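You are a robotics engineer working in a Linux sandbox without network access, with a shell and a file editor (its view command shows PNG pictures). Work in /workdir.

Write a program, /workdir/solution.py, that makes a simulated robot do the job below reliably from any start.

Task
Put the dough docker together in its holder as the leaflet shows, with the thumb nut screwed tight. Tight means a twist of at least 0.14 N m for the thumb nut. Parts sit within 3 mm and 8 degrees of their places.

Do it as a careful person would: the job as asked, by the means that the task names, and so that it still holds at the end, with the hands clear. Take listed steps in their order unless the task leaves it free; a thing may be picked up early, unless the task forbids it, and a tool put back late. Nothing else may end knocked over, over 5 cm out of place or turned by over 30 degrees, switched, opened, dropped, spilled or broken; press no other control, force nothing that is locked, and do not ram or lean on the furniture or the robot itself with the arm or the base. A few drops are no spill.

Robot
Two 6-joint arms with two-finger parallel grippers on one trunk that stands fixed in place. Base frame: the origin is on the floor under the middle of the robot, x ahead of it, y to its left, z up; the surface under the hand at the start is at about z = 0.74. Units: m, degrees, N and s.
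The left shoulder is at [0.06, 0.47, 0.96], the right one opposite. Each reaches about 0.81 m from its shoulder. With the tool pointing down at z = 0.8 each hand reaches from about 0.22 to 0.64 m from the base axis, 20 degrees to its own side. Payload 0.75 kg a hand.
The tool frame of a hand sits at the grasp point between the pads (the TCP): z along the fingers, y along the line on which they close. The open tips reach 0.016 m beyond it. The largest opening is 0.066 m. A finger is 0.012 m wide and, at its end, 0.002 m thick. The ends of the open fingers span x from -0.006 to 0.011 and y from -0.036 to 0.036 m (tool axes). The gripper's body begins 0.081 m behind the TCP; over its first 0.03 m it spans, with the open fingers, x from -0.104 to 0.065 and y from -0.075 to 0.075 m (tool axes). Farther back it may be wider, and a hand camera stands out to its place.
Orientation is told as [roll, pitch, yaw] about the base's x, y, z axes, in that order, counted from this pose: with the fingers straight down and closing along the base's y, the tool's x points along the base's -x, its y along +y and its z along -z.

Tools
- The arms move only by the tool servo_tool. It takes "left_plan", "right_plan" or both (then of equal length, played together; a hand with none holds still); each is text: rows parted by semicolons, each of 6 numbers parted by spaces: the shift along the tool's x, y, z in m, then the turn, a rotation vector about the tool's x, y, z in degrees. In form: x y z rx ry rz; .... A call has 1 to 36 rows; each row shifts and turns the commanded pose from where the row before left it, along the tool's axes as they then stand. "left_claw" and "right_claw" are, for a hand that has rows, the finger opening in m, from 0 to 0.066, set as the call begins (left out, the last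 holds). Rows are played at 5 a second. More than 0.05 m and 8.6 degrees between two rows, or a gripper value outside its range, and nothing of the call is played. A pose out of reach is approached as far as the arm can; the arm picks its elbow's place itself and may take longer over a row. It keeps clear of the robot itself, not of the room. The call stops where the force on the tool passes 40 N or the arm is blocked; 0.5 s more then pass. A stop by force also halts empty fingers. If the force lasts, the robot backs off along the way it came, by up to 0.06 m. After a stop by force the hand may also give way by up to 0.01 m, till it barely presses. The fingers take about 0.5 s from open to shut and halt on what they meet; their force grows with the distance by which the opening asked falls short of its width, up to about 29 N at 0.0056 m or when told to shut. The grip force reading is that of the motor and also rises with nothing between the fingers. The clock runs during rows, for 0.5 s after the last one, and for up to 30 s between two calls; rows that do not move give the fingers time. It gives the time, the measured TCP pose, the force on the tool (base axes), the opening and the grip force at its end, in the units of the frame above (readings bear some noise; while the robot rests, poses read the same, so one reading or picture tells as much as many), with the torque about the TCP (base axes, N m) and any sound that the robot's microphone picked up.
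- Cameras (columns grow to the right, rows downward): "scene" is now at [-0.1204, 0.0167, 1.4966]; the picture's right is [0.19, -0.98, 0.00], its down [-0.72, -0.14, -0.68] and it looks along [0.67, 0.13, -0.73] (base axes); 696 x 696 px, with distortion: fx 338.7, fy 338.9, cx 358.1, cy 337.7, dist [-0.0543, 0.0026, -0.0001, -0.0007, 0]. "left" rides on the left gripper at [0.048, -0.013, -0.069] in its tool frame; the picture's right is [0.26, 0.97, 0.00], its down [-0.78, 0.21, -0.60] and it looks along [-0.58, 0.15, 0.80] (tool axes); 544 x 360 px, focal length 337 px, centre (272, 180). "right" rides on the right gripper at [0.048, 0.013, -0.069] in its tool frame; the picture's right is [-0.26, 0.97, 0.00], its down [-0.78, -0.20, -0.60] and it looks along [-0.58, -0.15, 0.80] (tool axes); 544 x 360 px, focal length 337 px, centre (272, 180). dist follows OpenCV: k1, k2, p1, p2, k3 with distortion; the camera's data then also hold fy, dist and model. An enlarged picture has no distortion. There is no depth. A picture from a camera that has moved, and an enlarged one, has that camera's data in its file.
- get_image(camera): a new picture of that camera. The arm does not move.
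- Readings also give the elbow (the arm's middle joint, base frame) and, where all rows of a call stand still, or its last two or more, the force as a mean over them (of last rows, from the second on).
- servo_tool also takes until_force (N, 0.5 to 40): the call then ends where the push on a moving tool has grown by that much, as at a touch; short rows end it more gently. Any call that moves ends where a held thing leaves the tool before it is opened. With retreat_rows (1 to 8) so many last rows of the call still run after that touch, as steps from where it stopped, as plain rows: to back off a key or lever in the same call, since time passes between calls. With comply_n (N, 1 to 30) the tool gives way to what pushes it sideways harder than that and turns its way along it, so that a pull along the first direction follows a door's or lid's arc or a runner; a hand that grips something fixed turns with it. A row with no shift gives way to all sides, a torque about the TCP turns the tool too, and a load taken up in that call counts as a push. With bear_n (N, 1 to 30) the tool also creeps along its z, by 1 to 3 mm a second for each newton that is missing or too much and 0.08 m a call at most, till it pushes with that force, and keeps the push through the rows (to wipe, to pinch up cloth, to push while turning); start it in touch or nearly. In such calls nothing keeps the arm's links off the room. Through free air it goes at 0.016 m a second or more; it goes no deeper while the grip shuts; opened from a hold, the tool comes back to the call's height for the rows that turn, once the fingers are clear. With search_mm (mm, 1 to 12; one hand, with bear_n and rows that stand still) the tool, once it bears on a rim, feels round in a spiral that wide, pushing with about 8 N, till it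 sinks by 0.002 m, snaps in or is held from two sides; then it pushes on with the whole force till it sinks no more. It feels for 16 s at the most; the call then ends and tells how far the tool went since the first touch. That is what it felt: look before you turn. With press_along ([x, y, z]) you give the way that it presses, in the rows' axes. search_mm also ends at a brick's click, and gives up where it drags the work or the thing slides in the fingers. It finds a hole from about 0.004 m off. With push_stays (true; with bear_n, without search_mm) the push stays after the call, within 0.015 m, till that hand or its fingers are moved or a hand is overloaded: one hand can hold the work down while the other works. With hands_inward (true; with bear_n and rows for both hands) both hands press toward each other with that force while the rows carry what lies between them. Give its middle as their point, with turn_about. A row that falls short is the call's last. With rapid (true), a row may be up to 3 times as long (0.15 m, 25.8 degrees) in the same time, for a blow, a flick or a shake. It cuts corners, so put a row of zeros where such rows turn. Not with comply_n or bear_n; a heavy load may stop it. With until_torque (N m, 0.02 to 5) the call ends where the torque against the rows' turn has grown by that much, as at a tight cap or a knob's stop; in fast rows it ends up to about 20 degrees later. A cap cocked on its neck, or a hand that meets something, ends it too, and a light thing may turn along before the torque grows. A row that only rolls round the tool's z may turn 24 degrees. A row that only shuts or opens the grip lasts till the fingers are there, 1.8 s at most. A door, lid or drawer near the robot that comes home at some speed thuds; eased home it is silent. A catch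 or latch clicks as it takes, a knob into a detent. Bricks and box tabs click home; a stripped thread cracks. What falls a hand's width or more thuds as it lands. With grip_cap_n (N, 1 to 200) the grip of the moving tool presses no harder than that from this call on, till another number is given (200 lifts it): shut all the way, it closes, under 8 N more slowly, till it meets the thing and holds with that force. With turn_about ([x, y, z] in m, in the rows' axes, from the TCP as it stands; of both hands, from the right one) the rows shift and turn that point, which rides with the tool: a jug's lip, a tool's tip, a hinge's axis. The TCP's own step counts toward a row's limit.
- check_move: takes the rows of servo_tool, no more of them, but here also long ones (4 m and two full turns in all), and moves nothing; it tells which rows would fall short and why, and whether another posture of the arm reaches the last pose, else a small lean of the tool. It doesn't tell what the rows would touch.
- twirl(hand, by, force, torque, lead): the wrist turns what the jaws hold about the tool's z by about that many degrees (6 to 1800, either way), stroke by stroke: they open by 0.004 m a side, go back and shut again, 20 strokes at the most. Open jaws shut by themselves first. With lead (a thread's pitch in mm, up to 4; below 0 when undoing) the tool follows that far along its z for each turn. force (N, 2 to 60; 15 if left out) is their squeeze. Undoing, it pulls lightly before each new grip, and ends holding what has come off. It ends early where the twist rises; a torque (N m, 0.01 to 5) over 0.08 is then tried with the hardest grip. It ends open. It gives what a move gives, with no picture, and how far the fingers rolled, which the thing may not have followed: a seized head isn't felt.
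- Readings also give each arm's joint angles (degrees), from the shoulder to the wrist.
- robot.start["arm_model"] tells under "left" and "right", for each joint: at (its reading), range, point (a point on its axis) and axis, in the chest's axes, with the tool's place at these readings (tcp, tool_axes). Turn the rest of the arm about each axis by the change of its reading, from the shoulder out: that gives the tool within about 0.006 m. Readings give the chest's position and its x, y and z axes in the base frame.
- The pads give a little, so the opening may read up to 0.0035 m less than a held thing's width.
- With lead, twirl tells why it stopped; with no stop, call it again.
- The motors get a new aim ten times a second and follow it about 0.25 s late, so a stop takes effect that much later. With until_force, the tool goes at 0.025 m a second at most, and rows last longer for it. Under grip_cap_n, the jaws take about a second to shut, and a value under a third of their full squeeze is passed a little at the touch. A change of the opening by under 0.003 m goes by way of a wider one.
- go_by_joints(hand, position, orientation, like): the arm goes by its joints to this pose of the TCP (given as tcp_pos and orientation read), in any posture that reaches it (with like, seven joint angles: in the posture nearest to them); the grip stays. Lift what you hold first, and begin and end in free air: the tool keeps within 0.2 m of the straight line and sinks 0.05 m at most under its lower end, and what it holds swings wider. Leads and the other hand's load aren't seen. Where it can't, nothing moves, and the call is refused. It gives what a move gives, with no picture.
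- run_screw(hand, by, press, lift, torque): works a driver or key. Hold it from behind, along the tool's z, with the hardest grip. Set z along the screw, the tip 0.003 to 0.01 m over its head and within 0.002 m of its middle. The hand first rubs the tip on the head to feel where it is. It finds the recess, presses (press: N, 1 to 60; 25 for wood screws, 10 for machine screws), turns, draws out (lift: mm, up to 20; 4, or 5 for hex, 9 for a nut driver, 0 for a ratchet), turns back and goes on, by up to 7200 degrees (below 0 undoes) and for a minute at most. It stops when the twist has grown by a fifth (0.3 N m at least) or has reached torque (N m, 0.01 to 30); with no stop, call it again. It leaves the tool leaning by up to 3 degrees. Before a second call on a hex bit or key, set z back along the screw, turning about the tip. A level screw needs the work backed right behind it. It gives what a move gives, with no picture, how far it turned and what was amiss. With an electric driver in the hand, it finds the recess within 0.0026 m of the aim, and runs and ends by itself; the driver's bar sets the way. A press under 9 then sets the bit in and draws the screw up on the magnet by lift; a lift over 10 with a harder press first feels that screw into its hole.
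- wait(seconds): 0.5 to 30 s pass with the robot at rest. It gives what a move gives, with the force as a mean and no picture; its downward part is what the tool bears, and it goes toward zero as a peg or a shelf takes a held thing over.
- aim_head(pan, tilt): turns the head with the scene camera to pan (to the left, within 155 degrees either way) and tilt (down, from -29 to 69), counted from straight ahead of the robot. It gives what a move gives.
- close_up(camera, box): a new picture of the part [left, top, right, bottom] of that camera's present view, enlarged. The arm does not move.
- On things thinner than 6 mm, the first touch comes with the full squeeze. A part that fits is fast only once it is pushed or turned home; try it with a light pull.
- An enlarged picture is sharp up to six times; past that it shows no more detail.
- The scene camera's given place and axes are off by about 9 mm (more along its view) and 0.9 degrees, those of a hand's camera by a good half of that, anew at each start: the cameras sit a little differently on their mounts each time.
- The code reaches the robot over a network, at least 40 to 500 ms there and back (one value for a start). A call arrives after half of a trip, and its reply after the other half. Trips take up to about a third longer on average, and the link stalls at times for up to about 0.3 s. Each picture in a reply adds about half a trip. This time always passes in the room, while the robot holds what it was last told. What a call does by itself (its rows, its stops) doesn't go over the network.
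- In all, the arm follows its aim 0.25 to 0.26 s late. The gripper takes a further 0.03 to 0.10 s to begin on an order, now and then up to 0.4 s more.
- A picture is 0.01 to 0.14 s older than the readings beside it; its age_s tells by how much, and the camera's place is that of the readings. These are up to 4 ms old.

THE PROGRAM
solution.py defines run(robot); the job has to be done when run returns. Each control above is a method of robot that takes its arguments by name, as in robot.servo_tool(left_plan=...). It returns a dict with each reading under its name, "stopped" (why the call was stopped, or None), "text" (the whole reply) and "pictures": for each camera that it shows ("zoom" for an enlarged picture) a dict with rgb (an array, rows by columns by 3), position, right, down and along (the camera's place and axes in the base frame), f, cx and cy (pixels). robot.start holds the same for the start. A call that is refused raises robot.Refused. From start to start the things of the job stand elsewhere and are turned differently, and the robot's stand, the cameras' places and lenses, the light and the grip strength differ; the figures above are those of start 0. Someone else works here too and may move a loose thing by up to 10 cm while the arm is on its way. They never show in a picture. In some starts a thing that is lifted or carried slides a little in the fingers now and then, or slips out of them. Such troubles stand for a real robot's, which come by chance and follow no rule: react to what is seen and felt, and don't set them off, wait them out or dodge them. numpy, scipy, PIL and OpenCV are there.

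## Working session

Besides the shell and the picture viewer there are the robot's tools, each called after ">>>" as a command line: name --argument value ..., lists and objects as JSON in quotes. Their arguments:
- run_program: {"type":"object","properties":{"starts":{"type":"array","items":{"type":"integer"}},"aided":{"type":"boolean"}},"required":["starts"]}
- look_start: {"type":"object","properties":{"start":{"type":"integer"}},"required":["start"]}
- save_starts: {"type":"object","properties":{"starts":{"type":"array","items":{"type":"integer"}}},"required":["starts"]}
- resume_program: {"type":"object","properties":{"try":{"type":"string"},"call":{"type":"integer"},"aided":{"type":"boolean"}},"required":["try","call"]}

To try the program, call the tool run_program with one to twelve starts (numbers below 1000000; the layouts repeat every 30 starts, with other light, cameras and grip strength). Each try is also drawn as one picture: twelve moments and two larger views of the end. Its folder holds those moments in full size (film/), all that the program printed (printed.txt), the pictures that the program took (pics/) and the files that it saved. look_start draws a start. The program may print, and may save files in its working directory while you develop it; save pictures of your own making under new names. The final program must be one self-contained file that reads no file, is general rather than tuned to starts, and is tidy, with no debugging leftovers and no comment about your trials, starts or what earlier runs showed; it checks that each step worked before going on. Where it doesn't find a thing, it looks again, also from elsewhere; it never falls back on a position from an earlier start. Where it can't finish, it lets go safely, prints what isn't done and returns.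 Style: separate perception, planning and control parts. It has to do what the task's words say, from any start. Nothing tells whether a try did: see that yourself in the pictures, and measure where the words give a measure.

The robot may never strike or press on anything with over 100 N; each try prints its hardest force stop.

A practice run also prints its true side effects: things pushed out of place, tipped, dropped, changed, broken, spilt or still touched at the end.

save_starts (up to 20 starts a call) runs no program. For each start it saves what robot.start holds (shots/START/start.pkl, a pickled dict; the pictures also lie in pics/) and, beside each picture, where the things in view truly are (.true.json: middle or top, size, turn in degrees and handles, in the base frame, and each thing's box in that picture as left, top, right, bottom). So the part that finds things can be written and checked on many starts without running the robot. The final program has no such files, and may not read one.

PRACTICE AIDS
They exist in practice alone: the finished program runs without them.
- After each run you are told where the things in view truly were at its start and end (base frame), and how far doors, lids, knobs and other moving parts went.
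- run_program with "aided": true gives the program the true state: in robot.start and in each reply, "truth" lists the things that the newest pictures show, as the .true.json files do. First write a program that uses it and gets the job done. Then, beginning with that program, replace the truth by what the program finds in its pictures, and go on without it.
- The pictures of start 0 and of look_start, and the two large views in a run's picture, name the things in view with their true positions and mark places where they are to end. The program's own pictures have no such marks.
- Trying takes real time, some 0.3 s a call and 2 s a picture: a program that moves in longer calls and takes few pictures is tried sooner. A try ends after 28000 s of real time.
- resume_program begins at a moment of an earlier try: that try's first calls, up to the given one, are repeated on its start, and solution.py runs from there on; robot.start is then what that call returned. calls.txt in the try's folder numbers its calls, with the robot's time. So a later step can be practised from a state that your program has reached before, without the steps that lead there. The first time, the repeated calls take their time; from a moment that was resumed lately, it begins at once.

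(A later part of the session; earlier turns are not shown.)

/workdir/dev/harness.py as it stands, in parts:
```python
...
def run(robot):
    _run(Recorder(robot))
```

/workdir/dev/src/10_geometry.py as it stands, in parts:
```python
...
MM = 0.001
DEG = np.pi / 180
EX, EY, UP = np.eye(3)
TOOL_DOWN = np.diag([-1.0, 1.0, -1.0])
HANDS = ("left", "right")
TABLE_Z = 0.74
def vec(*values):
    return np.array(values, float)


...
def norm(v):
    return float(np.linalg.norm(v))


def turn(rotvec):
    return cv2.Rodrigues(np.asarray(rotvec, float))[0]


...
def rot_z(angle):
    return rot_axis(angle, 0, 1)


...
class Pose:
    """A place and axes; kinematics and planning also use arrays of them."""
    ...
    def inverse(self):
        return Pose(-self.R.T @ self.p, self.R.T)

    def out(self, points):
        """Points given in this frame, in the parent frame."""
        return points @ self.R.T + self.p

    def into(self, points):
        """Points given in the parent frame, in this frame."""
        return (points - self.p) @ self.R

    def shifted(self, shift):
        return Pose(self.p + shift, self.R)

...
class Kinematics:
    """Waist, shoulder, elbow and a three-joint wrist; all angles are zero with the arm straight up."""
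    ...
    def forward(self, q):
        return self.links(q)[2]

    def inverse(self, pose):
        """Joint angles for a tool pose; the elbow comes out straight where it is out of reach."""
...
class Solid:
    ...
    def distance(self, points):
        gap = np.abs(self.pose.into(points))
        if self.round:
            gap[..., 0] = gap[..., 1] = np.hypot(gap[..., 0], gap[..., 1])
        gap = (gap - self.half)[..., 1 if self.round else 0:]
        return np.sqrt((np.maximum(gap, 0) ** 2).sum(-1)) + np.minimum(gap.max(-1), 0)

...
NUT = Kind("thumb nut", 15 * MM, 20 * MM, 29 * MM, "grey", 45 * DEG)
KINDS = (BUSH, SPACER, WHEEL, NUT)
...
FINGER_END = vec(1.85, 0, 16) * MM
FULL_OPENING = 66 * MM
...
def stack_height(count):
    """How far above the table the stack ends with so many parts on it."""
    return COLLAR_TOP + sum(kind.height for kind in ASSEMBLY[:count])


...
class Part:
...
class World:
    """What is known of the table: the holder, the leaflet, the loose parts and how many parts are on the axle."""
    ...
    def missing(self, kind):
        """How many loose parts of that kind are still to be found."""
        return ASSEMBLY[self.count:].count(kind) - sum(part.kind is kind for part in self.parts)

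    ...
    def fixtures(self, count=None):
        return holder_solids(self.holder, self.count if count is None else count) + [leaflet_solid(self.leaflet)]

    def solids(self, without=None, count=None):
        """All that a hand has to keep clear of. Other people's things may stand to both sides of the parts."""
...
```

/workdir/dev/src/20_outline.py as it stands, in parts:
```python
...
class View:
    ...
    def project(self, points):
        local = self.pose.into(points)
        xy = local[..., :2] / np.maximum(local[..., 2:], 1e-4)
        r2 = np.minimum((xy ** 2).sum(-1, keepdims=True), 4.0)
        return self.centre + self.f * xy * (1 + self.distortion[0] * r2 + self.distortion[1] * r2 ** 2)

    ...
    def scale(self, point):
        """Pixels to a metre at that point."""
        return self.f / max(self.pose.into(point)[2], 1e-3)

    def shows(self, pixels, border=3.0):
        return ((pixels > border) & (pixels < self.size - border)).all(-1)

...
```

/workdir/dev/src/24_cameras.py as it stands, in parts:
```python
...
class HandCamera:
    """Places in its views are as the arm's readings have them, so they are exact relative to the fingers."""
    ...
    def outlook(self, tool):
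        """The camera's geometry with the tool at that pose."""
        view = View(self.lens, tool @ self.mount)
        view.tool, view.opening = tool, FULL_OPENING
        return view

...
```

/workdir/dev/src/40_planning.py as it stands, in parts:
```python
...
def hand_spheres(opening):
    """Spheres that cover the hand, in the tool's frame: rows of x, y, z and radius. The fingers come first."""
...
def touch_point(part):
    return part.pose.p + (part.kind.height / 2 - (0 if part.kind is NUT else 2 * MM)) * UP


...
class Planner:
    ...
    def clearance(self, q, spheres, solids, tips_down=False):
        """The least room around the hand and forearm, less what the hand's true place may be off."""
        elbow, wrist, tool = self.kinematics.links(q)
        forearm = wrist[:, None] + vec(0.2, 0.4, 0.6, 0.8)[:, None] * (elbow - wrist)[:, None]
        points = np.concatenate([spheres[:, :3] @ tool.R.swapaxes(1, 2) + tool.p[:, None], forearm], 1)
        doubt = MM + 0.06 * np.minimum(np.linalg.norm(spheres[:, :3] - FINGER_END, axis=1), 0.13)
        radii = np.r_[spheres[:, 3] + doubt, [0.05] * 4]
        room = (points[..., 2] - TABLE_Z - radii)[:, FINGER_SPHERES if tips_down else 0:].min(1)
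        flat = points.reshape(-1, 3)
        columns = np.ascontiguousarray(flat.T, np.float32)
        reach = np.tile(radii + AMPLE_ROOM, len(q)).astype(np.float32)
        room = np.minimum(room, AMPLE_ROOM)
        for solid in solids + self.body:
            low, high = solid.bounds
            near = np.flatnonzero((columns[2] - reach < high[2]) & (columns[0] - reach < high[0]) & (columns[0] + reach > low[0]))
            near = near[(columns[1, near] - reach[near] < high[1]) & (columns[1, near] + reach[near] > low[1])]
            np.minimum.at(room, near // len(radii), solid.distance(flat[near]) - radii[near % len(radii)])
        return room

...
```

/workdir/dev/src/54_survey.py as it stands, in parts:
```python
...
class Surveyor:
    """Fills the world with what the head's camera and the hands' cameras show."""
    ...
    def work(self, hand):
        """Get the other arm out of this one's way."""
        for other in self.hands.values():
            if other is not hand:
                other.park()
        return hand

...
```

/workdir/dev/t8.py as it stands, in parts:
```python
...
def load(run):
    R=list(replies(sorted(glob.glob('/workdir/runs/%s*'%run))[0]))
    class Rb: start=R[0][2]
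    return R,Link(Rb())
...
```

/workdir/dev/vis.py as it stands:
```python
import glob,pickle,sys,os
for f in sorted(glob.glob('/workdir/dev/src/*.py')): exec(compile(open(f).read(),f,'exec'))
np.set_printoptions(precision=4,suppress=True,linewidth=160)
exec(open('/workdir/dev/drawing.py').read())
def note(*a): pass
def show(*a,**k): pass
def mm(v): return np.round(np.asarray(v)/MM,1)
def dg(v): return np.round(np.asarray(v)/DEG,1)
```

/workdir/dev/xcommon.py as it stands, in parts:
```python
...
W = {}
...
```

```bash
cd /workdir; cat dev/src/54_survey.py dev/src/60_job.py; cat dev/x4.py; cat dev/replay.py
```

```text
# ---- Looking over the table ----------------------------------------------------------------

class Surveyor:
    """Fills the world with what the head's camera and the hands' cameras show."""

    def __init__(self, link, world, hands):
        self.world, self.hands = world, hands
        self.scene = SceneCamera(link)

    def work(self, hand):
        """Get the other arm out of this one's way."""
        for other in self.hands.values():
            if other is not hand:
                other.park()
        return hand

    def find_holder(self):
        for pan in (0, 25, -25):
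            self.scene.aim(pan * DEG)
            whole = self.scene.whole()
            guesses = holder_guesses(whole)
            fit = fit_holder(whole, guesses, 12 * MM, 0.015) if guesses else None
            note("holder", fit and (round(fit.support, 2), mm(fit.pose.p)))  #DEV
            if fit and fit.support > 0.6:
                return fit.pose
        raise Trouble("the holder is not to be seen")

    def anchor(self):
        """Find the holder and the leaflet, and bring the head's camera into line with the arms' readings."""
        world, scene = self.world, self.scene
        scene.correction, world.holder = ORIGIN, None
        rough = self.find_holder()
        scene.aim(np.arctan2(rough.p[1], rough.p[0] + 0.1))
        whole = scene.whole()
        view = scene.close(whole, whole.project(rough.out(vec(80, 0, 80) * MM)), 0.16 * whole.scale(rough.p))
        seen, leaflet = fit_holder(view, [rough], 15 * MM, 0.012), fit_leaflet(whole, rough)
        note("anchor", round(seen.support, 2), round(leaflet.support, 2))  #DEV
        if seen.support < 0.6 or leaflet.support < 0.6:
            raise Trouble("the holder or its leaflet can't be made out")
        world.holder, world.leaflet = on_table(view, seen.pose), on_table(whole, leaflet.pose)
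        try:
            place = self.holder_by_hand()
        except Trouble:
            world.holder = None
            raise
        world.holder = Pose(vec(*place[:2], TABLE_Z), world.holder.R)
        scene.correction = world.holder @ seen.pose.inverse()
        whole.pose = scene.correction @ whole.pose
        world.leaflet = on_table(whole, scene.correction @ leaflet.pose)
        note("holder", mm(world.holder.p), dg(world.holder.yaw), "leaflet", mm(world.leaflet.p), dg(world.leaflet.yaw))  #DEV

    def holder_by_hand(self):
        """The holder's place as a hand finds it from above."""
        holder = self.world.holder
        marks = holder.out(vec(*itertools.product((-60, 80, 220), (-60, 60), (0,)), (0, 0, 193)) * MM)
        options = sorted(self.lookouts(holder.p), key=lambda option: norm((option[1].p - holder.p)[:2])
                         - in_sight(option[0].camera.outlook(option[1]), marks).mean())
        for hand, pose in options[:30:10]:
            self.work(hand).travel(pose, FULL_OPENING)
            seen = self.holder_in(hand.camera.whole())
            if seen:
                return hand.camera.trued(seen.p, seen.axis)
        raise Trouble("no hand finds the holder")

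    def holder_in(self, view):
        """The holder's pose in a hand camera's view, or None."""
        holder = self.world.holder
        if in_sight(view, holder.out(vec((0, 0, 0), (80, 0, 0), (160, 0, 0)) * MM)).sum() < 2:
            return None
        guesses = [Pose(holder.p + k * UP, holder.R @ rot_z(yaw * DEG)) for k in (0, -0.015, 0.015) for yaw in (0, -5, 5)]
        fit = fit_holder(view, guesses, 0.06, 0.06)
        note("   holder by hand", round(fit.support, 2), fit.pose and (mm(fit.pose.p), dg(fit.pose.axis[:2])))  #DEV
        show("holder", view, holder_shape, fit.pose, behind_fingers, "%.2f" % fit.support)  #DEV
        return fit.pose if fit.support > 0.58 else None

    def lookouts(self, middle):
        return [(hand, pose) for hand in self.hands.values() for pose in hand.planner.lookouts(middle, self.world.solids())]

    def table_points(self):
        """Places on the table at which a loose part may lie."""
        world = self.world
        x, y = np.meshgrid(np.arange(0.2, 0.78, 0.015), world.holder.p[1] + np.arange(-0.42, 0.39, 0.015))
        points = np.c_[x.ravel(), y.ravel(), np.full(x.size, TABLE_Z + 8 * MM)]
        return points[np.min([solid.distance(points) for solid in world.fixtures()], 0) > 12 * MM]

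    def survey(self):
        """Find all loose parts: first with the head's camera, then with a hand's where that could not see."""
        world = self.world
        self.work(None)
        if world.holder is None:
            self.anchor()
            self.work(None)
        whole, points = self.scene.whole(), self.table_points()
        world.parts = []
        self.enter(distinct([item for view in self.scene.tiles(whole, points) for item in spot_parts(view, world.fixtures())]))
        doubt = np.where(clearly_seen(whole, points, world.fixtures() + [DECK]), 0.03, 1.0)
        doubt *= np.exp(-np.maximum(np.linalg.norm(points - world.holder.p, axis=1) - 0.2, 0) / 0.15)
        for _ in range(8):
            note("survey", {kind.name: world.missing(kind) for kind in KINDS})  #DEV
            if all(world.missing(kind) <= 0 for kind in KINDS):
                return
            self.search(points, doubt)

    def search(self, points, doubt):
        """Look with a hand from where most of the doubtful places show, and lower the doubt about those."""
        world = self.world
        likeliest = np.argsort(-doubt * self.hands["left"].planner.random.uniform(0.5, 1, len(doubt)))[:200]
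        hand, pose = max(self.lookouts(points[likeliest[0]]) + self.lookouts(world.holder.p)[::3], key=lambda option: doubt[likeliest] @ in_sight(
            option[0].camera.outlook(option[1]), points[likeliest], world.fixtures() + [DECK]))
        self.work(hand).travel(pose, FULL_OPENING)
        view = hand.camera.whole()
        seen = self.holder_in(view)
        if seen:
            view.pose, view.tool = [world.holder @ seen.inverse() @ pose for pose in (view.pose, view.tool)]
        parts = distinct(spot_parts(view, world.fixtures()))
        offsets = [known.pose.p - part.pose.p for part in parts for known in world.parts
                   if known.kind is part.kind and norm(known.pose.p - part.pose.p) < 30 * MM]
        offset = np.median(offsets, 0) if offsets and not seen else 0
        self.enter([Part(part.kind, part.pose.shifted(offset)) for part in parts])
        doubt[clearly_seen(view, points, world.fixtures() + [DECK])] *= 0.05

    def enter(self, parts):
        for part in parts:
            if self.world.missing(part.kind) > 0 and self.world.is_new(part):
                self.world.parts.append(part)
                note("   +", part.kind.name, mm(part.pose.p))  #DEV


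def clearly_seen(view, points, solids):
    """Which places show in the view with enough around them to make out a part."""
    return np.all([in_sight(view, points + 18 * MM * offset, solids) for offset in (0, EX, -EX, EY, -EY)], 0)


# ======================================================================================
# The job
# ======================================================================================

class Job:
    """Takes one step after another, and looks over the table anew whenever one has not worked out."""

    MOST_TROUBLES = 12

    def __init__(self, robot):
        self.link = Link(robot)
        self.world = World()
        self.hands = {name: Hand(self.link, name, self.world) for name in HANDS}
        self.surveyor = Surveyor(self.link, self.world, self.hands)
        self.strategy = Strategy(self.world, {name: hand.planner for name, hand in self.hands.items()})
        self.last_hand = None
        self.tight = False

    def hand(self, name):
        self.last_hand = name
        return self.surveyor.work(self.hands[name])

    def prepare(self):
        """Park the arms, and find each camera's place on its hand against a plain background."""
        for hand in self.hands.values():
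            hand.arm.synchronise()
            calibrated = hand.camera.calibrate()
            hand.park()
            if not calibrated and not hand.camera.calibrate():
                raise Trouble(f"the {hand.name} camera does not show the fingers")

    def step(self):
        for part in self.world.parts:
            move = self.strategy.tidying(part)
            note("tidy", part.kind.name, mm(part.pose.p), move) if move else None  #DEV
            if isinstance(move, Drag):
                return self.hand(move.hand).drag(part, move)
            if isinstance(move, Relay):
                self.hand(move.grasp.hand).take(part, move.grasp)
                return self.hand(move.grasp.hand).put_down(move.spot, move.placing)
        transfer = self.strategy.next_transfer(self.last_hand)
        if transfer is None:
            raise Trouble(f"there is no {ASSEMBLY[self.world.count].name} to be had")
        hand, station, kind = self.hand(transfer.grasp.hand), transfer.station, transfer.part.kind
        note("=== part", self.world.count, kind.name, mm(transfer.part.pose.p), hand.name, "heading", dg(transfer.grasp.heading), "tilt", dg(station.tilt), "station", dg(station.heading), dg(station.stroke), "cost", round(transfer.cost, 1))  #DEV
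        if kind is NUT:
            return self.fit_nut(hand, transfer)
        tip = hand.sight_axle(kind, station.heading, station.tilt)
        hand.take(transfer.part, transfer.grasp)
        hand.thread(tip, station)

    def fit_nut(self, hand, transfer):
        station = transfer.station
        for share in (1, 0.5, 0):
            hand.sight_axle(NUT, station.heading - share * station.stroke, station.tilt)
        self.tight = True

    def recover(self):
        """Empty the hands and look over the table."""
        for hand in self.hands.values():
            if hand.load and hand.holds(hand.load.kind):
                part = Part(hand.load.kind, hand.arm.pose @ hand.load.pose)
                relay = self.strategy.relay_with(part, replace(hand.grasp, cost=0))
                if relay is None:
                    raise Trouble(f"there is no place to put the {part.kind.name} down")
                hand.put_down(relay.spot, relay.placing)
            hand.load = None
        self.surveyor.survey()

    def do(self):
        self.prepare()
        troubles, stale = 0, True
        while not self.tight:
            try:
                if stale:
                    self.recover()
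                stale = False
                self.step()
            except (Trouble, self.link.robot.Refused) as trouble:
                note("TROUBLE", trouble)  #DEV
                troubles += 1
                stale = not isinstance(trouble, Moved)
                if troubles == self.MOST_TROUBLES:
                    raise Trouble(str(trouble)) from trouble


def run(robot):
    job = Job(robot)
    job.do()
def spin(arm, start, centre, angle, sink, drift, **k):
    n = int(abs(angle) / (6 * DEG)) + 1
    arm.follow([arm.kinematics.inverse(start.turned(rot_z(angle * s), centre).shifted(drift(s) - s * sink * UP)) for s in eased(n)], rest=1, **k)
def run(robot):
    setup(robot); L = W['left']; cam = L.cam; tilt = 15 * DEG
    while _T['n'] < 53:
        n = robot.old_names[_T['n']]
        L.link.order(n)
    hs = vec(-80, -40, 0, 40); xs = vec(500, 500.9, 500.9, 499.9) * MM; ys = vec(263.8, 265.6, 267.2, 268.7) * MM
    def tipat(h): return vec(np.interp(h, hs, xs), np.interp(h, hs, ys), 0)
    nut, held = locate(cam, NUT, Pose(vec(.4993, .269, .940), rot_z(-5 * DEG)), 3 * MM, 'first')
    for stroke in range(14):
        centre = (L.pose @ held).p; before = L.pose
        for part in range(3):
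            h0 = 40 - 40 * part
            spin(L, before.turned(rot_z(-40 * part * DEG), centre).shifted(tipat(h0) - tipat(40) - 2 * MM * UP), centre + tipat(h0) - tipat(40), -40 * DEG, .2 * MM, lambda s: tipat(h0 - 40 * s) - tipat(h0))
            state(L, 'turned'); note('   by', dg(rotvec(L.pose.R @ before.R.T)), 'lag', dg(L.command - L.joints), 'nut', mm((L.pose @ held).p))
        nut, held = locate(cam, NUT, L.pose @ held, 3 * MM, 'turned'); truth(NUT.name, nut.p)
        L.grip(.043, rest=3); centre = nut.p
        spin(L, L.pose, centre, 120 * DEG, -1 * MM, lambda s: tipat(-80 + 120 * s) - tipat(-80))
        nut, held = locate(cam, NUT, nut.shifted(tipat(40) - tipat(-80)), 4 * MM, 'back'); truth(NUT.name, nut.p)
        g = grasp_pose(NUT, nut.p, tool_axes(40 * DEG, tilt)); L.settle(g, MM, 2); L.grip(0, 15, rest=4); state(L, 'regrip')
        nut, held = locate(cam, NUT, nut, 3 * MM, 'regrip')
        if L.opening < .02: return
"""replay.py RUN [from to] : run the run's own solution (or --new: the present one) on the recorded replies, drawing fits."""
import sys,pickle,os,glob
args=[a for a in sys.argv[1:] if not a.startswith('--')]
run_dir=sorted(glob.glob('/workdir/runs/%s*'%args[0]))[0]
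lo,hi=(int(args[1]),int(args[2])) if len(args)>2 else (0,10**9)
src='/workdir/solution.py' if '--new' in sys.argv else run_dir+'/solution.py'
exec(compile(open(src).read(),src,'exec'))
exec(open('/workdir/dev/drawing.py').read())
class Done(BaseException): pass
class Player:
    class Refused(Exception): pass
    def __init__(s):
        s.it=replies(run_dir); s.start=next(s.it)[2]; _T['truth']=s.start.get('truth',[])
    def __getattr__(s,name):
        def call(**k):
            e=next(s.it,None); _T['n']+=1
            if e is None or _T['n']>hi: raise Done
            if e[0]!=name: print('DIVERGED at',_T['n'],name,'vs',e[0]); raise Done
            if isinstance(e[2],str): raise s.Refused(e[2])
            _T['t']=e[2].get('time',_T['t'])
            if e[2].get('truth'): _T['truth']=e[2]['truth']
            return e[2]
        return call
ims=[];SIZE=int(os.environ.get('SIZE',260));TAG=os.environ.get('TAG','')
def show(tag,view,shape,pose,hidden=None,text='',whole=False):
    if lo<=_T['n']<=hi and TAG in tag:
        crop=(view.size/2,view.size.max()) if whole or os.environ.get('WHOLE') else None
        try: im=draw(view,shape,pose,crop=crop,hidden=hidden,size=SIZE)
        except Exception as x: im=cv2.resize(view.rgb[...,::-1].copy(),(SIZE,SIZE))
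        ims.append(label(label(im,'%d %s'%(_T['n'],tag)),text,1))
_note=note
def note(*a):
    if lo<=_T['n']<=hi and '--quiet' not in sys.argv: _note(*a)
_T['out']=sys.stdout
try: _run(Player())
except Done: pass
finally:
    if ims: sheet(ims[-int(os.environ.get('MAX',30)):],int(os.environ.get('COLS',6)))
```

```bash
cd /workdir; cat dev/t6.py; python3 - <<'E'
import pickle,json
s=pickle.load(open('shots/0/start.pkl','rb'))
print(s.keys())
import glob
print(glob.glob('shots/0/pics/*'))
t=json.load(open(glob.glob('shots/0/pics/*scene*.true.json')[0]))
print(t[:3] if isinstance(t,list) else t)
E
cat dev/drawing.py
```

```text
exec(open('/workdir/dev/vis.py').read())
import json,time
LEAF={0:(215,-13,-4),1:(210,49,1),2:(222,-15,0),3:(200,-52,1),4:(218,-43,1),5:(193,15,3),6:(215,11,0),7:(212,-5,5),8:(190,52,0),9:(207,-148,8),17:(215,-60,0)}
def mount(S,h):
    class Rb: start=S
    l=Link(Rb());return HandCamera(l,Arm(l,h)).mount
def layout(s):
    S=pickle.load(open(f'/workdir/shots/{s}/start.pkl','rb'))
    T=json.load(open(f'/workdir/shots/{s}/pics/000_scene.true.json'))['things'];F=[t for t in T if t['name']=='docker frame'][0]['centre']
    H=Pose(vec(F[0],F[1]+.096,.74),rot_z(-90*DEG));P={h:Planner(h,Kinematics(S['arm_model'][h],vec(*S['chest position'])),mount(S,h)) for h in HANDS}
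    l=LEAF.get(s,(205,0,0))
    W=World(H,Pose(H.p+vec(l[0],l[1],0)*MM,rot_z(l[2]*DEG)),[Part(k,Pose(vec(*t['centre']),rot_z(t['yaw']*DEG))) for t in T for k in KINDS if k.name==t['name']])
    return W,Strategy(W,P)
N={BUSH:'B',SPACER:'S',WHEEL:'W',NUT:'N'}
def solve(W,S):
    line=[];ok=True
    for part in W.parts:
        for _ in range(4):
            t=time.time();m=S.tidying(part);t=time.time()-t
            if m is None: break
            uv=mm(W.holder.into(part.pose.p))[:2]
            if isinstance(m,Drag): line.append('%s%s DRAG %s %s c%.1f (%.0fs)'%(N[part.kind],uv,m.hand[0],mm(W.holder.R.T@m.shift)[:2],m.cost,t));part.pose=part.pose.shifted(m.shift)
            else: line.append('%s%s relay %s%d c%.1f (%.0fs)'%(N[part.kind],uv,m.grasp.hand[0],round(m.grasp.tilt/DEG),m.cost,t));part.pose=Pose(m.spot)
    hand=None;seq=[]
    for k in ASSEMBLY:
        if not [p for p in W.parts if p.kind is k]: W.count+=1;continue
        t=S.next_transfer(hand)
        if t is None: seq.append('[NONE %s %s]'%(N[k],[mm(W.holder.into(p.pose.p))[:2] for p in W.parts if p.kind is k]));ok=False;W.parts.remove([p for p in W.parts if p.kind is k][0])
        else: hand=t.grasp.hand;seq.append('%s%.1f%s%d'%(N[k],t.cost,hand[0],round(t.grasp.tilt/DEG))+('/%d'%round(t.station.stroke/DEG) if k is NUT else ''));W.parts.remove(t.part)
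        W.count+=1
    return ok,line,seq
if __name__=='__main__':
  for s in map(int,sys.argv[1:]):
    W,S=layout(s);t0=time.time();ok,line,seq=solve(W,S)
    print(s,W.holder.p[:2],' | '.join(line),'\n     ',' '.join(seq),round(time.time()-t0,1),flush=True)
dict_keys(['stopped', 'text', 'time', 'left_tcp_pos', 'left_orientation', 'left_force', 'left_torque', 'left_width', 'left_gripper_force', 'left_joint angles', 'left_elbow', 'right_tcp_pos', 'right_orientation', 'right_force', 'right_torque', 'right_width', 'right_gripper_force', 'right_joint angles', 'right_elbow', 'chest position', 'chest axes', 'head pan, tilt', 'pictures', 'arm_model'])
['shots/0/pics/000_scene.png', 'shots/0/pics/000_left.json', 'shots/0/pics/000_left.png', 'shots/0/pics/000_scene.json', 'shots/0/pics/000_scene.true.json', 'shots/0/pics/000_right.true.json', 'shots/0/pics/000_right.png', 'shots/0/pics/000_left.true.json', 'shots/0/pics/000_right.json']
{'time_s': 0.0, 'things': [{'name': 'end bush', 'centre': [0.599, -0.159, 0.745], 'size': [0.028, 0.027, 0.011], 'yaw': 2.0, 'tilt': 0, 'foot_top_z': [0.74, 0.751], 'box': [458, 341, 468, 349]}, {'name': 'pin wheel', 'centre': [0.222, 0.221, 0.746], 'size': [0.056, 0.056, 0.012], 'yaw': -2.0, 'tilt': 0, 'foot_top_z': [0.74, 0.752], 'box': [289, 427, 312, 441]}, {'name': 'wheel spacer', 'centre': [0.269, 0.471, 0.745], 'size': [0.021, 0.02, 0.01], 'yaw': 8.0, 'tilt': 0, 'foot_top_z': [0.74, 0.75], 'box': [209, 398, 219, 407]}, {'name': 'pin wheel', 'centre': [0.369, 0.412, 0.746], 'size': [0.056, 0.056, 0.012], 'yaw': 83.0, 'tilt': 0, 'foot_top_z': [0.74, 0.752], 'box': [240, 367, 261, 384]}, {'name': 'wheel spacer', 'centre': [0.327, 0.273, 0.745], 'size': [0.021, 0.02, 0.01], 'yaw': -48.0, 'tilt': 0, 'foot_top_z': [0.74, 0.75], 'box': [290, 393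, 298, 401]}, {'name': 'pin wheel', 'centre': [0.453, 0.236, 0.746], 'size': [0.056, 0.056, 0.012], 'yaw': 40.0, 'tilt': 0, 'foot_top_z': [0.74, 0.752], 'box': [311, 354, 330, 370]}, {'name': 'wheel spacer', 'centre': [0.38, -0.11, 0.745], 'size': [0.021, 0.02, 0.01], 'yaw': 77.0, 'tilt': 0, 'foot_top_z': [0.74, 0.75], 'box': [440, 400, 448, 410]}, {'name': 'pin wheel', 'centre': [0.509, 0.425, 0.746], 'size': [0.056, 0.056, 0.012], 'yaw': -175.0, 'tilt': 0, 'foot_top_z': [0.74, 0.752], 'box': [256, 331, 274, 344]}, {'name': 'wheel spacer', 'centre': [0.267, 0.095, 0.745], 'size': [0.021, 0.02, 0.01], 'yaw': -99.0, 'tilt': 0, 'foot_top_z': [0.74, 0.75], 'box': [352, 425, 361, 435]}, {'name': 'pin wheel', 'centre': [0.542, 0.229, 0.746], 'size': [0.056, 0.056, 0.012], 'yaw': 96.0, 'tilt': 0, 'foot_top_z': [0.74, 0.752], 'box': [322, 332, 341, 346]}, {'name': 'wheel spacer', 'centre': [0.513, 0.055, 0.745], 'size': [0.021, 0.02, 0.01], 'yaw': 0.0, 'tilt': 0, 'foot_top_z': [0.74, 0.75], 'box': [384, 352, 391, 359]}, {'name': 'pin wheel', 'centre': [0.233, 0.309, 0.746], 'size': [0.056, 0.056, 0.012], 'yaw': -74.0, 'tilt': 0, 'foot_top_z': [0.74, 0.752], 'box': [256, 416, 279, 435]}, {'name': 'end bush', 'centre': [0.255, -0.132, 0.745], 'size': [0.028, 0.027, 0.011], 'yaw': -15.0, 'tilt': 0, 'foot_top_z': [0.74, 0.751], 'box': [445, 446, 458, 459]}, {'name': 'thumb nut', 'centre': [0.319, -0.024, 0.75], 'size': [0.03, 0.029, 0.02], 'yaw': -105.0, 'tilt': 0, 'foot_top_z': [0.74, 0.76], 'box': [402, 413, 415, 426]}, {'name': 'docker frame', 'centre': [0.4, 0.074, 0.842], 'size': [0.208, 0.026, 0.181], 'yaw': -90.0, 'tilt': 0, 'foot_top_z': [0.752, 0.933], 'box': [334, 332, 420, 380]}, {'name': 'flower batter mould', 'centre': [0.375, -0.29, 0.759], 'size': [0.055, 0.053, 0.038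], 'yaw': -110.0, 'tilt': 0, 'foot_top_z': [0.74, 0.778], 'box': [504, 406, 530, 430]}]}
def draw(view,shape,pose,crop=None,hidden=None,size=400,im=None,gamma=.8):
    o,P,N=visible_outline(view,shape,pose,hidden)
    if crop is None:
        lo,hi=P.min(0),P.max(0);c=(lo+hi)/2;w=(hi-lo).max()*1.25
    else: c,w=crop
    k=size/w;M=np.array([[k,0,size/2-k*c[0]+(k-1)/2],[0,k,size/2-k*c[1]+(k-1)/2]])
    if im is None:
        im=cv2.warpAffine(np.ascontiguousarray(view.rgb[...,::-1]),M,(size,size),flags=cv2.INTER_CUBIC);im=(255*(im/255.)**gamma).astype(np.uint8)
    for p in P:
        q=(p-c)*k+size/2-.5;cv2.circle(im,(int(q[0]*16),int(q[1]*16)),20,(0,255,0),-1,cv2.LINE_AA,4)
    return im
def label(im,t,row=0):
    cv2.putText(im,t,(3,13+14*row),0,.45,(0,0,0),3,cv2.LINE_AA);cv2.putText(im,t,(3,13+14*row),0,.45,(0,255,255),1,cv2.LINE_AA);return im
def sheet(ims,cols,out='/tmp/a.png'):
    while len(ims)%cols: ims=ims+[np.zeros_like(ims[0])]
    cv2.imwrite(out,np.vstack([np.hstack(ims[i:i+cols]) for i in range(0,len(ims),cols)]))
def residuals(view,shape,channel,pose,reach=.8*MM):
    o,P,N=visible_outline(view,shape,pose,None);s=view.scale(pose.p)
    d,c=find_edges(view.channel(channel),P,N,o.signs,reach*s,np.clip(.13*MM*s,.8,2))
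    return {g:(round(float(np.median(d[(o.groups==g)&(c>4)])/s/MM),2),int(np.median(c[o.groups==g]))) for g in set(o.groups) if ((o.groups==g)&(c>4)).any()}

def replies(run_dir):
    f=open(run_dir+'/replies.pkl','rb')
    while True:
        try: name,args,r=pickle.load(f)
        except EOFError: return
        if not isinstance(r,str):
            for p in r['pictures'].values(): p['rgb']=cv2.imdecode(p['rgb'],1)
        yield name,args,r
```

```bash
cd /workdir; cat > dev/mock.py <<'E'
"""mock.py LAYOUTS [-v]: kinematic mock of the robot, perfect perception; finds logic errors, planning failures, tight clearances."""
import sys,glob,pickle,json,time
args=[a for a in sys.argv[1:] if not a.startswith('-')]; VERB='-v' in sys.argv
exec(''.join(open(f).read() for f in sorted(glob.glob('/workdir/dev/src/*.py'))))
np.set_printoptions(precision=4, suppress=True, linewidth=200); cv2.setNumThreads(1)
def mm(v): return np.round(np.asarray(v) / MM, 1)
def dg(v): return np.round(np.asarray(v) / DEG, 1)
def show(*a,**k): pass
def note(*a):
    if VERB or str(a[0]).startswith(('TROUBLE','STOP','!!')): print('[%4d %6.1f]'%(M.n,M.t),*a,flush=True)
LEAF={0:(215,-13,-4),1:(210,49,1),2:(222,-15,0),3:(200,-52,1),4:(218,-43,1),5:(193,15,3),6:(215,11,0),7:(212,-5,5),8:(190,52,0),9:(207,-148,8),17:(215,-60,0)}
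class Mock:
    class Refused(Exception): pass
    def __init__(s,k):
        s.start=S=pickle.load(open(f'/workdir/shots/{k}/start.pkl','rb'))
        T=json.load(open(f'/workdir/shots/{k}/pics/000_scene.true.json'))['things'];F=[t for t in T if t['name']=='docker frame'][0]['centre']
        H=Pose(vec(F[0],F[1]+.096,.74),rot_z(-90*DEG));l=LEAF.get(k,(205,0,0))
        s.W=World(H,Pose(H.p+vec(l[0],l[1],0)*MM,rot_z(l[2]*DEG)),[Part(kd,Pose(vec(*t['centre']),rot_z(t['yaw']*DEG))) for t in T for kd in KINDS if kd.name==t['name']])
        for kd in KINDS:
            while s.W.missing(kd)>0:
                p=Part(kd,Pose(H.p+vec(*np.random.uniform((-.15,-.25),(.1,.25)),kd.height/2)))
                if min(x.distance(p.pose.p.copy()) for x in s.W.solids())>kd.radius+.03: s.W.parts.append(p)
        s.r=dict(S);s.n=0;s.t=0;s.pics=0;s.K={h:Kinematics(S['arm_model'][h],vec(*S['chest position'])) for h in HANDS}
        s.cmd={h:s.pose(h) for h in HANDS};s.q={h:s.K[h].inverse(s.cmd[h]) for h in HANDS};s.held={h:None for h in HANDS};s.stack=[];s.drag=None;s.worst=1;s.turns=0
    def pose(s,h): return Pose(vec(*s.r[h+'_tcp_pos']),Rotation.from_euler('xyz',s.r[h+'_orientation'],degrees=True).as_matrix()@TOOL_DOWN)
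    def move(s,h):
        c=s.K[h].inverse(s.cmd[h]);old=s.pose(h)
        reach=norm((s.cmd[h].p-s.K[h].shoulder)[:2])
        f=vec(.17,-.2,.25,.2,.15,.2)*DEG;b=vec(-.17,-.3-4.45*reach,-.55,-.2,-.45,-.2)*DEG
        s.q[h]=np.clip(s.q[h],c-f,c-b);p=s.K[h].forward(s.q[h])
        if c[2]<3*DEG or c[1]>83*DEG or abs(c[5])>175*DEG or abs(c[3])>170*DEG: note('!! limit',h,dg(c))
        s.r[h+'_tcp_pos']=p.p.tolist();s.r[h+'_orientation']=Rotation.from_matrix(p.R@TOOL_DOWN).as_euler('xyz',degrees=True).tolist()
        if s.held[h]: s.held[h][0].pose=p@s.held[h][1]
        sp=hand_spheres(s.r[h+'_width']);pts=p.out(sp[:,:3])
        for part in s.W.parts:
            if s.held[h] and part is s.held[h][0]: continue
            for side in (1,-1):
              for e in (1,-1):
                c=FINGER_END+side*(FULL_OPENING/2+MM)*EY+e*4.9*MM*EX
                if norm((old.out(c)-part.pose.p)[:2])<3*MM and old.out(c)[2]<touch_point(part)[2] and s.r[h+'_width']>.06: part.pose=part.pose.shifted((p.out(c)-old.out(c))*vec(1,1,0))
        room=min((x.distance(pts)-sp[:,3]).min() for x in s.W.fixtures(len(s.stack)))
        if room<0: note('!! hand in fixture',h,mm(room),mm(p.p))
        s.worst=min(s.worst,room)
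    def reply(s):
        s.n+=1;s.t+=.3;return dict(s.r,time=s.t,stopped=None,text='',pictures={})
    def go_by_joints(s,hand,position,orientation):
        s.cmd[hand]=Pose(vec(*position),Rotation.from_euler('xyz',orientation,degrees=True).as_matrix()@TOOL_DOWN);s.move(hand);s.t+=1;return s.reply()
    def wait(s,seconds): s.t+=seconds;return s.reply()
    def servo_tool(s,**k):
        for h in HANDS:
            if h+'_plan' not in k: continue
            if h+'_claw' in k:
                w=k[h+'_claw'];p=s.pose(h)
                if w<.01:
                    for part in s.W.parts+s.stack:
                        if norm(p.into(part.pose.p)-vec(.002,0,.011))<.012 and not s.held[h]: s.held[h]=(part,p.inverse()@part.pose)
                    w=s.held[h][0].kind.grip_width-.001 if s.held[h] else 0
                elif s.held[h]:
                    part=s.held[h][0];s.held[h]=None
                    if norm((part.pose.p-s.W.tip)[:2])<.002:
                        if part in s.W.parts: s.W.parts.remove(part);s.stack.append(part)
                        if part.kind is not NUT: part.pose=Pose(s.W.holder.p+(stack_height(len(s.stack))-part.kind.height/2)*UP,part.pose.R)
                    else:
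                        note('put',mm(part.foot));part.pose=Pose(vec(*part.pose.p[:2],TABLE_Z+part.kind.height/2),rot_z(part.pose.yaw))
                s.r[h+'_width']=w
            rows=k[h+'_plan'].split(';');assert len(rows)<=36
            for row in rows:
                x=np.array(row.split(),float);assert norm(x[:3])<=.05 and norm(x[3:])<=8.6,x
                s.cmd[h]=s.cmd[h]@Pose(x[:3],turn(x[3:]*DEG));s.move(h);s.t+=.2
            s.t+=.5
        return s.reply()
def _locate(self,kind,guess,doubt,yaw_known=True,hidden=None):
    M.pics+=1;M.t+=.4
    c=[p for p in M.W.parts+M.stack if p.kind is kind and norm(p.pose.p-guess.p)<doubt*1.3]
    if not c: return None
    p=min(c,key=lambda p:norm(p.pose.p-guess.p)).pose
    o=self.outlook(self.arm.pose);px=o.project(p.p)
    if not o.shows(px,kind.radius*o.scale(p.p)*.5): note('!! out of view',kind.name,px)
    return p
def _tip(self,guess,doubt,bare):
    M.pics+=1;M.t+=.4;o=self.outlook(self.arm.pose);px=o.project(M.W.tip)
    if not o.shows(px,20): note('!! tip out of view',px)
    return Pose(M.W.tip)
def _survey(self):
    self.work(None);w=self.world;w.holder,w.leaflet=M.W.holder,M.W.leaflet;self.work(None)
    w.parts=[Part(p.kind,p.pose.shifted(np.random.normal(size=3)*vec(3,3,0)*MM)) for p in M.W.parts];M.t+=25;M.pics+=15
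HandCamera.locate,HandCamera.locate_tip,HandCamera.calibrate,Surveyor.survey=_locate,_tip,lambda s:True,_survey
if __name__=='__main__':
  for k in map(int,args):
    np.random.seed(k);M=Mock(k);t0=time.time()
    try: run(M)
    except Trouble as e: print('FAILED',e)
    print(k,'stack',len(M.stack),'calls',M.n,'pics',M.pics,'sim',round(M.t),'cpu',round(time.time()-t0),'least room',mm(M.worst),flush=True)
E
(timeout 280 python3 dev/mock.py 0 2 2>&1 | tail -30) & (timeout 280 python3 dev/mock.py 6 11 2>&1 | tail -30); wait
```

```text
[ 224  637.0] !! hand in fixture left -5.1 [397.8 161.4 910.2]
[ 250  701.8] !! hand in fixture left -5.1 [407.4 171.9 932.6]
[ 250  702.0] !! hand in fixture left -5.1 [407.4 171.9 932.6]
[ 250  702.2] !! hand in fixture left -5.1 [407.4 171.9 932.6]
[ 251  703.2] !! hand in fixture left -5.1 [407.4 171.9 932.6]
0 stack 13 calls 258 pics 139 sim 726 cpu 15 least room -5.1
[  24   76.2] TROUBLE the end bush is not where it was left
[  55  174.4] TROUBLE the wheel spacer is not where it was left
[  77  248.8] TROUBLE the wheel spacer is not where it was left
[  98  319.8] TROUBLE the end bush is not where it was left
[ 119  387.6] TROUBLE the thumb nut is not where it was left
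[ 134  451.6] !! limit left [ -37.7   23.1   82.5   -0.    51.8 -179.6]
[ 147  481.6] !! limit left [ -37.3   23.1   82.5   -0.4   51.8 -179.6]
[ 227  666.2] !! limit left [ -37.    26.5   79.5   -1.8   55.4 -175.1]
[ 227  666.4] !! limit left [-37.7  26.8  79.    0.   56.1 179.2]
[ 238  692.0] !! hand in fixture left -5.3 [444.6 171.6 888.8]
[ 238  692.2] !! hand in fixture left -5.3 [444.6 171.6 888.8]
[ 238  692.4] !! hand in fixture left -5.3 [444.6 171.6 888.8]
[ 239  693.4] !! hand in fixture left -5.3 [444.6 171.6 888.8]
[ 267  764.6] !! hand in fixture left -5.3 [445.3 162.1 910. ]
[ 267  764.8] !! hand in fixture left -5.3 [445.3 162.1 910. ]
[ 267  765.0] !! hand in fixture left -5.3 [445.3 162.1 910. ]
[ 268  766.0] !! hand in fixture left -5.3 [445.3 162.1 910. ]
[ 295  828.0] !! hand in fixture left -5.1 [446.2 176.7 932.5]
[ 295  828.2] !! hand in fixture left -5.1 [446.2 176.7 932.5]
[ 295  828.4] !! hand in fixture left -5.1 [446.2 176.7 932.5]
[ 296  829.4] !! hand in fixture left -5.1 [446.2 176.7 932.5]
[ 297  831.6] !! limit left [ -36.1   27.7   77.3   -4.1   58.5 -176.3]
[ 297  831.8] !! limit left [-36.5  28.6  75.6  -2.9  60.8 178.8]
2 stack 13 calls 302 pics 178 sim 849 cpu 22 least room -5.3
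[ 124  370.6] !! limit left [-46.3  23.3  85.2   1.   48.3 176.6]
[ 181  537.8] !! hand in fixture left -5.3 [394.6 112.5 888. ]
[ 181  538.0] !! hand in fixture left -5.3 [394.6 112.5 888. ]
[ 181  538.2] !! hand in fixture left -5.3 [394.6 112.5 888. ]
[ 182  539.2] !! hand in fixture left -5.3 [394.6 112.5 888. ]
[ 213  627.4] !! hand in fixture right -5.2 [398.3 110.2 909.6]
[ 213  627.6] !! hand in fixture right -5.2 [398.3 110.2 909.6]
[ 213  627.8] !! hand in fixture right -5.2 [398.3 110.2 909.6]
[ 214  628.8] !! hand in fixture right -5.2 [398.3 110.2 909.6]
[ 251  715.0] TROUBLE the end bush is not where it was left
[ 264  774.2] !! hand in fixture left -5.1 [397.4 127.2 932.5]
[ 264  774.4] !! hand in fixture left -5.1 [397.4 127.2 932.5]
[ 264  774.6] !! hand in fixture left -5.1 [397.4 127.2 932.5]
[ 265  775.6] !! hand in fixture left -5.1 [397.4 127.2 932.5]
6 stack 13 calls 273 pics 142 sim 804 cpu 26 least room -5.3
[ 110  307.6] !! limit right [ 44.5  20.1  87.4   1.1  47.9 179.4]
[ 123  337.8] !! limit right [ 44.9  22.3  86.6   0.7  48.5 179.4]
[ 134  369.8] !! hand in fixture right -5.2 [ 393.9 -132.8  888.8]
[ 134  370.0] !! hand in fixture right -5.2 [ 393.9 -132.8  888.8]
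[ 134  370.2] !! hand in fixture right -5.2 [ 393.9 -132.8  888.8]
[ 135  371.2] !! hand in fixture right -5.2 [ 393.9 -132.8  888.8]
[ 164  453.6] !! hand in fixture right -5.2 [ 394.  -132.8  910.8]
[ 164  453.8] !! hand in fixture right -5.2 [ 394.  -132.8  910.8]
[ 164  454.0] !! hand in fixture right -5.2 [ 394.  -132.8  910.8]
[ 165  455.0] !! hand in fixture right -5.2 [ 394.  -132.8  910.8]
[ 193  530.6] !! hand in fixture right -5.1 [ 395.6 -122.3  932.1]
[ 193  530.8] !! hand in fixture right -5.1 [ 395.6 -122.3  932.1]
[ 193  531.0] !! hand in fixture right -5.1 [ 395.6 -122.3  932.1]
[ 194  532.0] !! hand in fixture right -5.1 [ 395.6 -122.3  932.1]
11 stack 13 calls 202 pics 85 sim 558 cpu 11 least room -5.2
```

```bash
cd /workdir; timeout 280 python3 dev/mock.py 2 -v 2>&1 | cut -c1-220 | awk 'NR<22 || (/=== part/ && !s) {print} /\[ 1(2[5-9]|3[0-9]|4[0-8]) /{print}' | head -70; python3 - <<'E'
import pickle
s=pickle.load(open('/workdir/shots/0/start.pkl','rb'))
print(s['arm_model']['left']['range'],s['arm_model']['left']['at'])
E
```

```text
[   4   37.4] tidy end bush [ 525.7 -127.2  745. ] Relay(part=Part(kind=Kind(name='end bush', radius=0.014, height=0.011, grip_width=0.028, channel='red', period=0.0), pose=Pose(p=array([ 0.5257, -0.1272,  0.745 ]), R=ar
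       [-0.9903, -0.1392,  0.    ],
       [ 0.    ,  0.    ,  1.    ]]))), grasp=Grasp(hand='right', heading=np.float64(4.71238898038469), tilt=np.float64(0.17453292519943295), back=array([0.   , 0.   , 0.045]), cost=np.float64(0.08169370402056038)), spot
[   6   46.2]    miss [-0.   0.2  0.1] F [-0.4, -0.4, -0.1]
[   7   47.8]    miss [-0.1  0.2 -0. ] F [-0.4, -0.4, -0.1]
[   8   49.6]    grip end bush 27.0 0.0 [-0.4, -0.4, -0.1]
[  13   61.8]    lower 7.0 [0.1 0.2 7.1] [-0.4, -0.4, -0.1]
[  14   63.0]    lower 4.5 [0.1 0.2 4.6] [-0.4, -0.4, -0.1]
[  15   64.2]    lower 2.0 [0.1 0.2 2.1] [-0.4, -0.4, -0.1]
[  16   65.4]    lower -0.5 [ 0.   0.1 -0.4] [-0.4, -0.4, -0.1]
[  17   66.6]    lower -3.0 [-0.   0.1 -3. ] [-0.4, -0.4, -0.1]
[  18   67.8]    lower -5.5 [-0.1 -0.  -5.5] [-0.4, -0.4, -0.1]
[  19   69.0]    lower -8.0 [-0.2 -0.1 -8.1] [-0.4, -0.4, -0.1]
[  20   70.2]    lower -10.5 [ -0.1   0.1 -10.5] [-0.4, -0.4, -0.1]
[  21   71.2] put [ 289.8 -129.9  729.5]
[  24   76.2] TROUBLE the end bush is not where it was left
[  25  106.6] tidy wheel spacer [520.5  38.3 745. ] Drag(hand='left', axes=array([[-0.0156, -0.9993,  0.0334],
       [-0.775 , -0.009 , -0.6318],
       [ 0.6317, -0.0358, -0.7744]]), corner=array([-0.0031,  0.034 ,  0.016 ]), back=array([0.0141, 0.0119, 0.041 ]), shift=array([0.0283, 0.0283, 0.    ]), cost=np.float64(7.9332071794556684))
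[  27  114.8]    miss [ 0. -0.  0.] F [-0.2, 0.1, -1.0]
[  28  116.4]    miss [ 0. -0.  0.] F [-0.2, 0.1, -1.0]
[ 120  417.8] === part 0 end bush [288.1 -48.9 745.5] left heading 75.0 tilt 20.0 station 120.0 0.0 cost 0.1
[ 125  432.6]    miss [-0. -0.  0.] F [-0.2, 0.1, -1.0]
[ 126  434.4]    grip end bush 27.0 0.0 [-0.2, 0.1, -1.0]
[ 130  443.6]    miss [-0.  0. -0.] F [-0.2, 0.1, -1.0]
[ 131  445.2]    on tip [ 0.1  0.2 -8. ] [-0.2, 0.1, -1.0] -1.0
[ 132  447.4]    down [ -0.   0. -70.] [-0.2, 0.1, -1.0] 27.0
[ 134  450.8] === part 1 pin wheel [475.  433.4 746. ] left heading 245.0 tilt 20.0 station 164.0 0.0 cost 0.1
[ 134  450.8] === part 1 pin wheel [475.  433.4 746. ] left heading 245.0 tilt 20.0 station 164.0 0.0 cost 0.1
[ 134  451.6] !! limit left [ -37.7   23.1   82.5   -0.    51.8 -179.6]
[ 135  454.6]    stack 1 0.0
[ 135  454.6]    axle [450. 170. 933.] [ 0. -0.] q [-41.3  26.6  80.7  10.3  54.9 150.1]
[ 137  461.2]    miss [-0.  0. -0.] F [-0.2, 0.1, -1.0]
[ 138  462.8]    miss [0. 0. 0.] F [-0.2, 0.1, -1.0]
[ 139  464.6]    grip pin wheel 33.0 0.0 [-0.2, 0.1, -1.0]
[ 143  473.6]    miss [-0.  0. -0.] F [-0.2, 0.1, -1.0]
[ 144  475.2]    on tip [-0.2 -0.2 -8. ] [-0.2, 0.1, -1.0] -1.0
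[ 145  477.4]    down [ -0.  -0. -70.] [-0.2, 0.1, -1.0] 33.0
[ 147  480.8] === part 2 wheel spacer [266.   43.9 745. ] left heading 35.0 tilt 20.0 station 120.0 0.0 cost 0.1
[ 147  480.8] === part 2 wheel spacer [266.   43.9 745. ] left heading 35.0 tilt 20.0 station 120.0 0.0 cost 0.1
[ 147  481.6] !! limit left [ -37.3   23.1   82.5   -0.4   51.8 -179.6]
[ 148  484.4]    stack 2 0.0
[ 148  484.4]    axle [450. 170. 933.] [ 0. -0.] q [ -33.7   26.6   80.7  -10.6   55.1 -149. ]
[ 160  510.8] === part 3 pin wheel [477.1 325.5 746. ] left heading 50.0 tilt 20.0 station 117.0 0.0 cost 0.1
[ 173  539.4] === part 4 wheel spacer [330.9 -85.3 745. ] left heading 95.0 tilt 20.0 station 120.0 0.0 cost 0.1
[ 186  567.2] === part 5 pin wheel [274.5 223.1 746. ] left heading 15.0 tilt 20.0 station 123.0 0.0 cost 0.1
[ 199  597.2] === part 6 wheel spacer [368.3  90.9 745. ] left heading 210.0 tilt 20.0 station 120.0 0.0 cost 0.1
[ 214  638.2] === part 7 pin wheel [584.9 165.9 746. ] left heading 100.0 tilt 20.0 station 122.0 0.0 cost 0.1
[ 227  665.4] === part 8 wheel spacer [342.4  -1.5 745. ] left heading 225.0 tilt 15.0 station 165.0 0.0 cost 0.3
[ 240  695.4] === part 9 pin wheel [475.5 244.9 746. ] left heading 75.0 tilt 25.0 station 169.0 0.0 cost 0.2
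[ 255  735.8] === part 10 wheel spacer [393.3  31.7 745. ] left heading 170.0 tilt 30.0 station 240.0 0.0 cost 0.8
[ 269  767.6] === part 11 pin wheel [375.9 168.6 746. ] left heading 210.0 tilt 30.0 station 234.0 0.0 cost 0.7
[ 282  794.6] === part 12 end bush [ 284.3 -128.9  745.5] left heading 80.0 tilt 25.0 station 120.0 0.0 cost 0.4
[ 297  830.8] === part 13 thumb nut [569.  269.2 750. ] left heading 0.0 tilt 0.0 station 0.0 180.0 cost 0.0
[[-175.0, 175.0], [-104.0, 70.0], [0.0, 0.0], [2.0, 178.0], [-175.0, 175.0], [-105.0, 126.0], [-175.0, 175.0]] [49.61, 3.29, 0.0, 82.67, 0.06, 94.7, 49.53]
```

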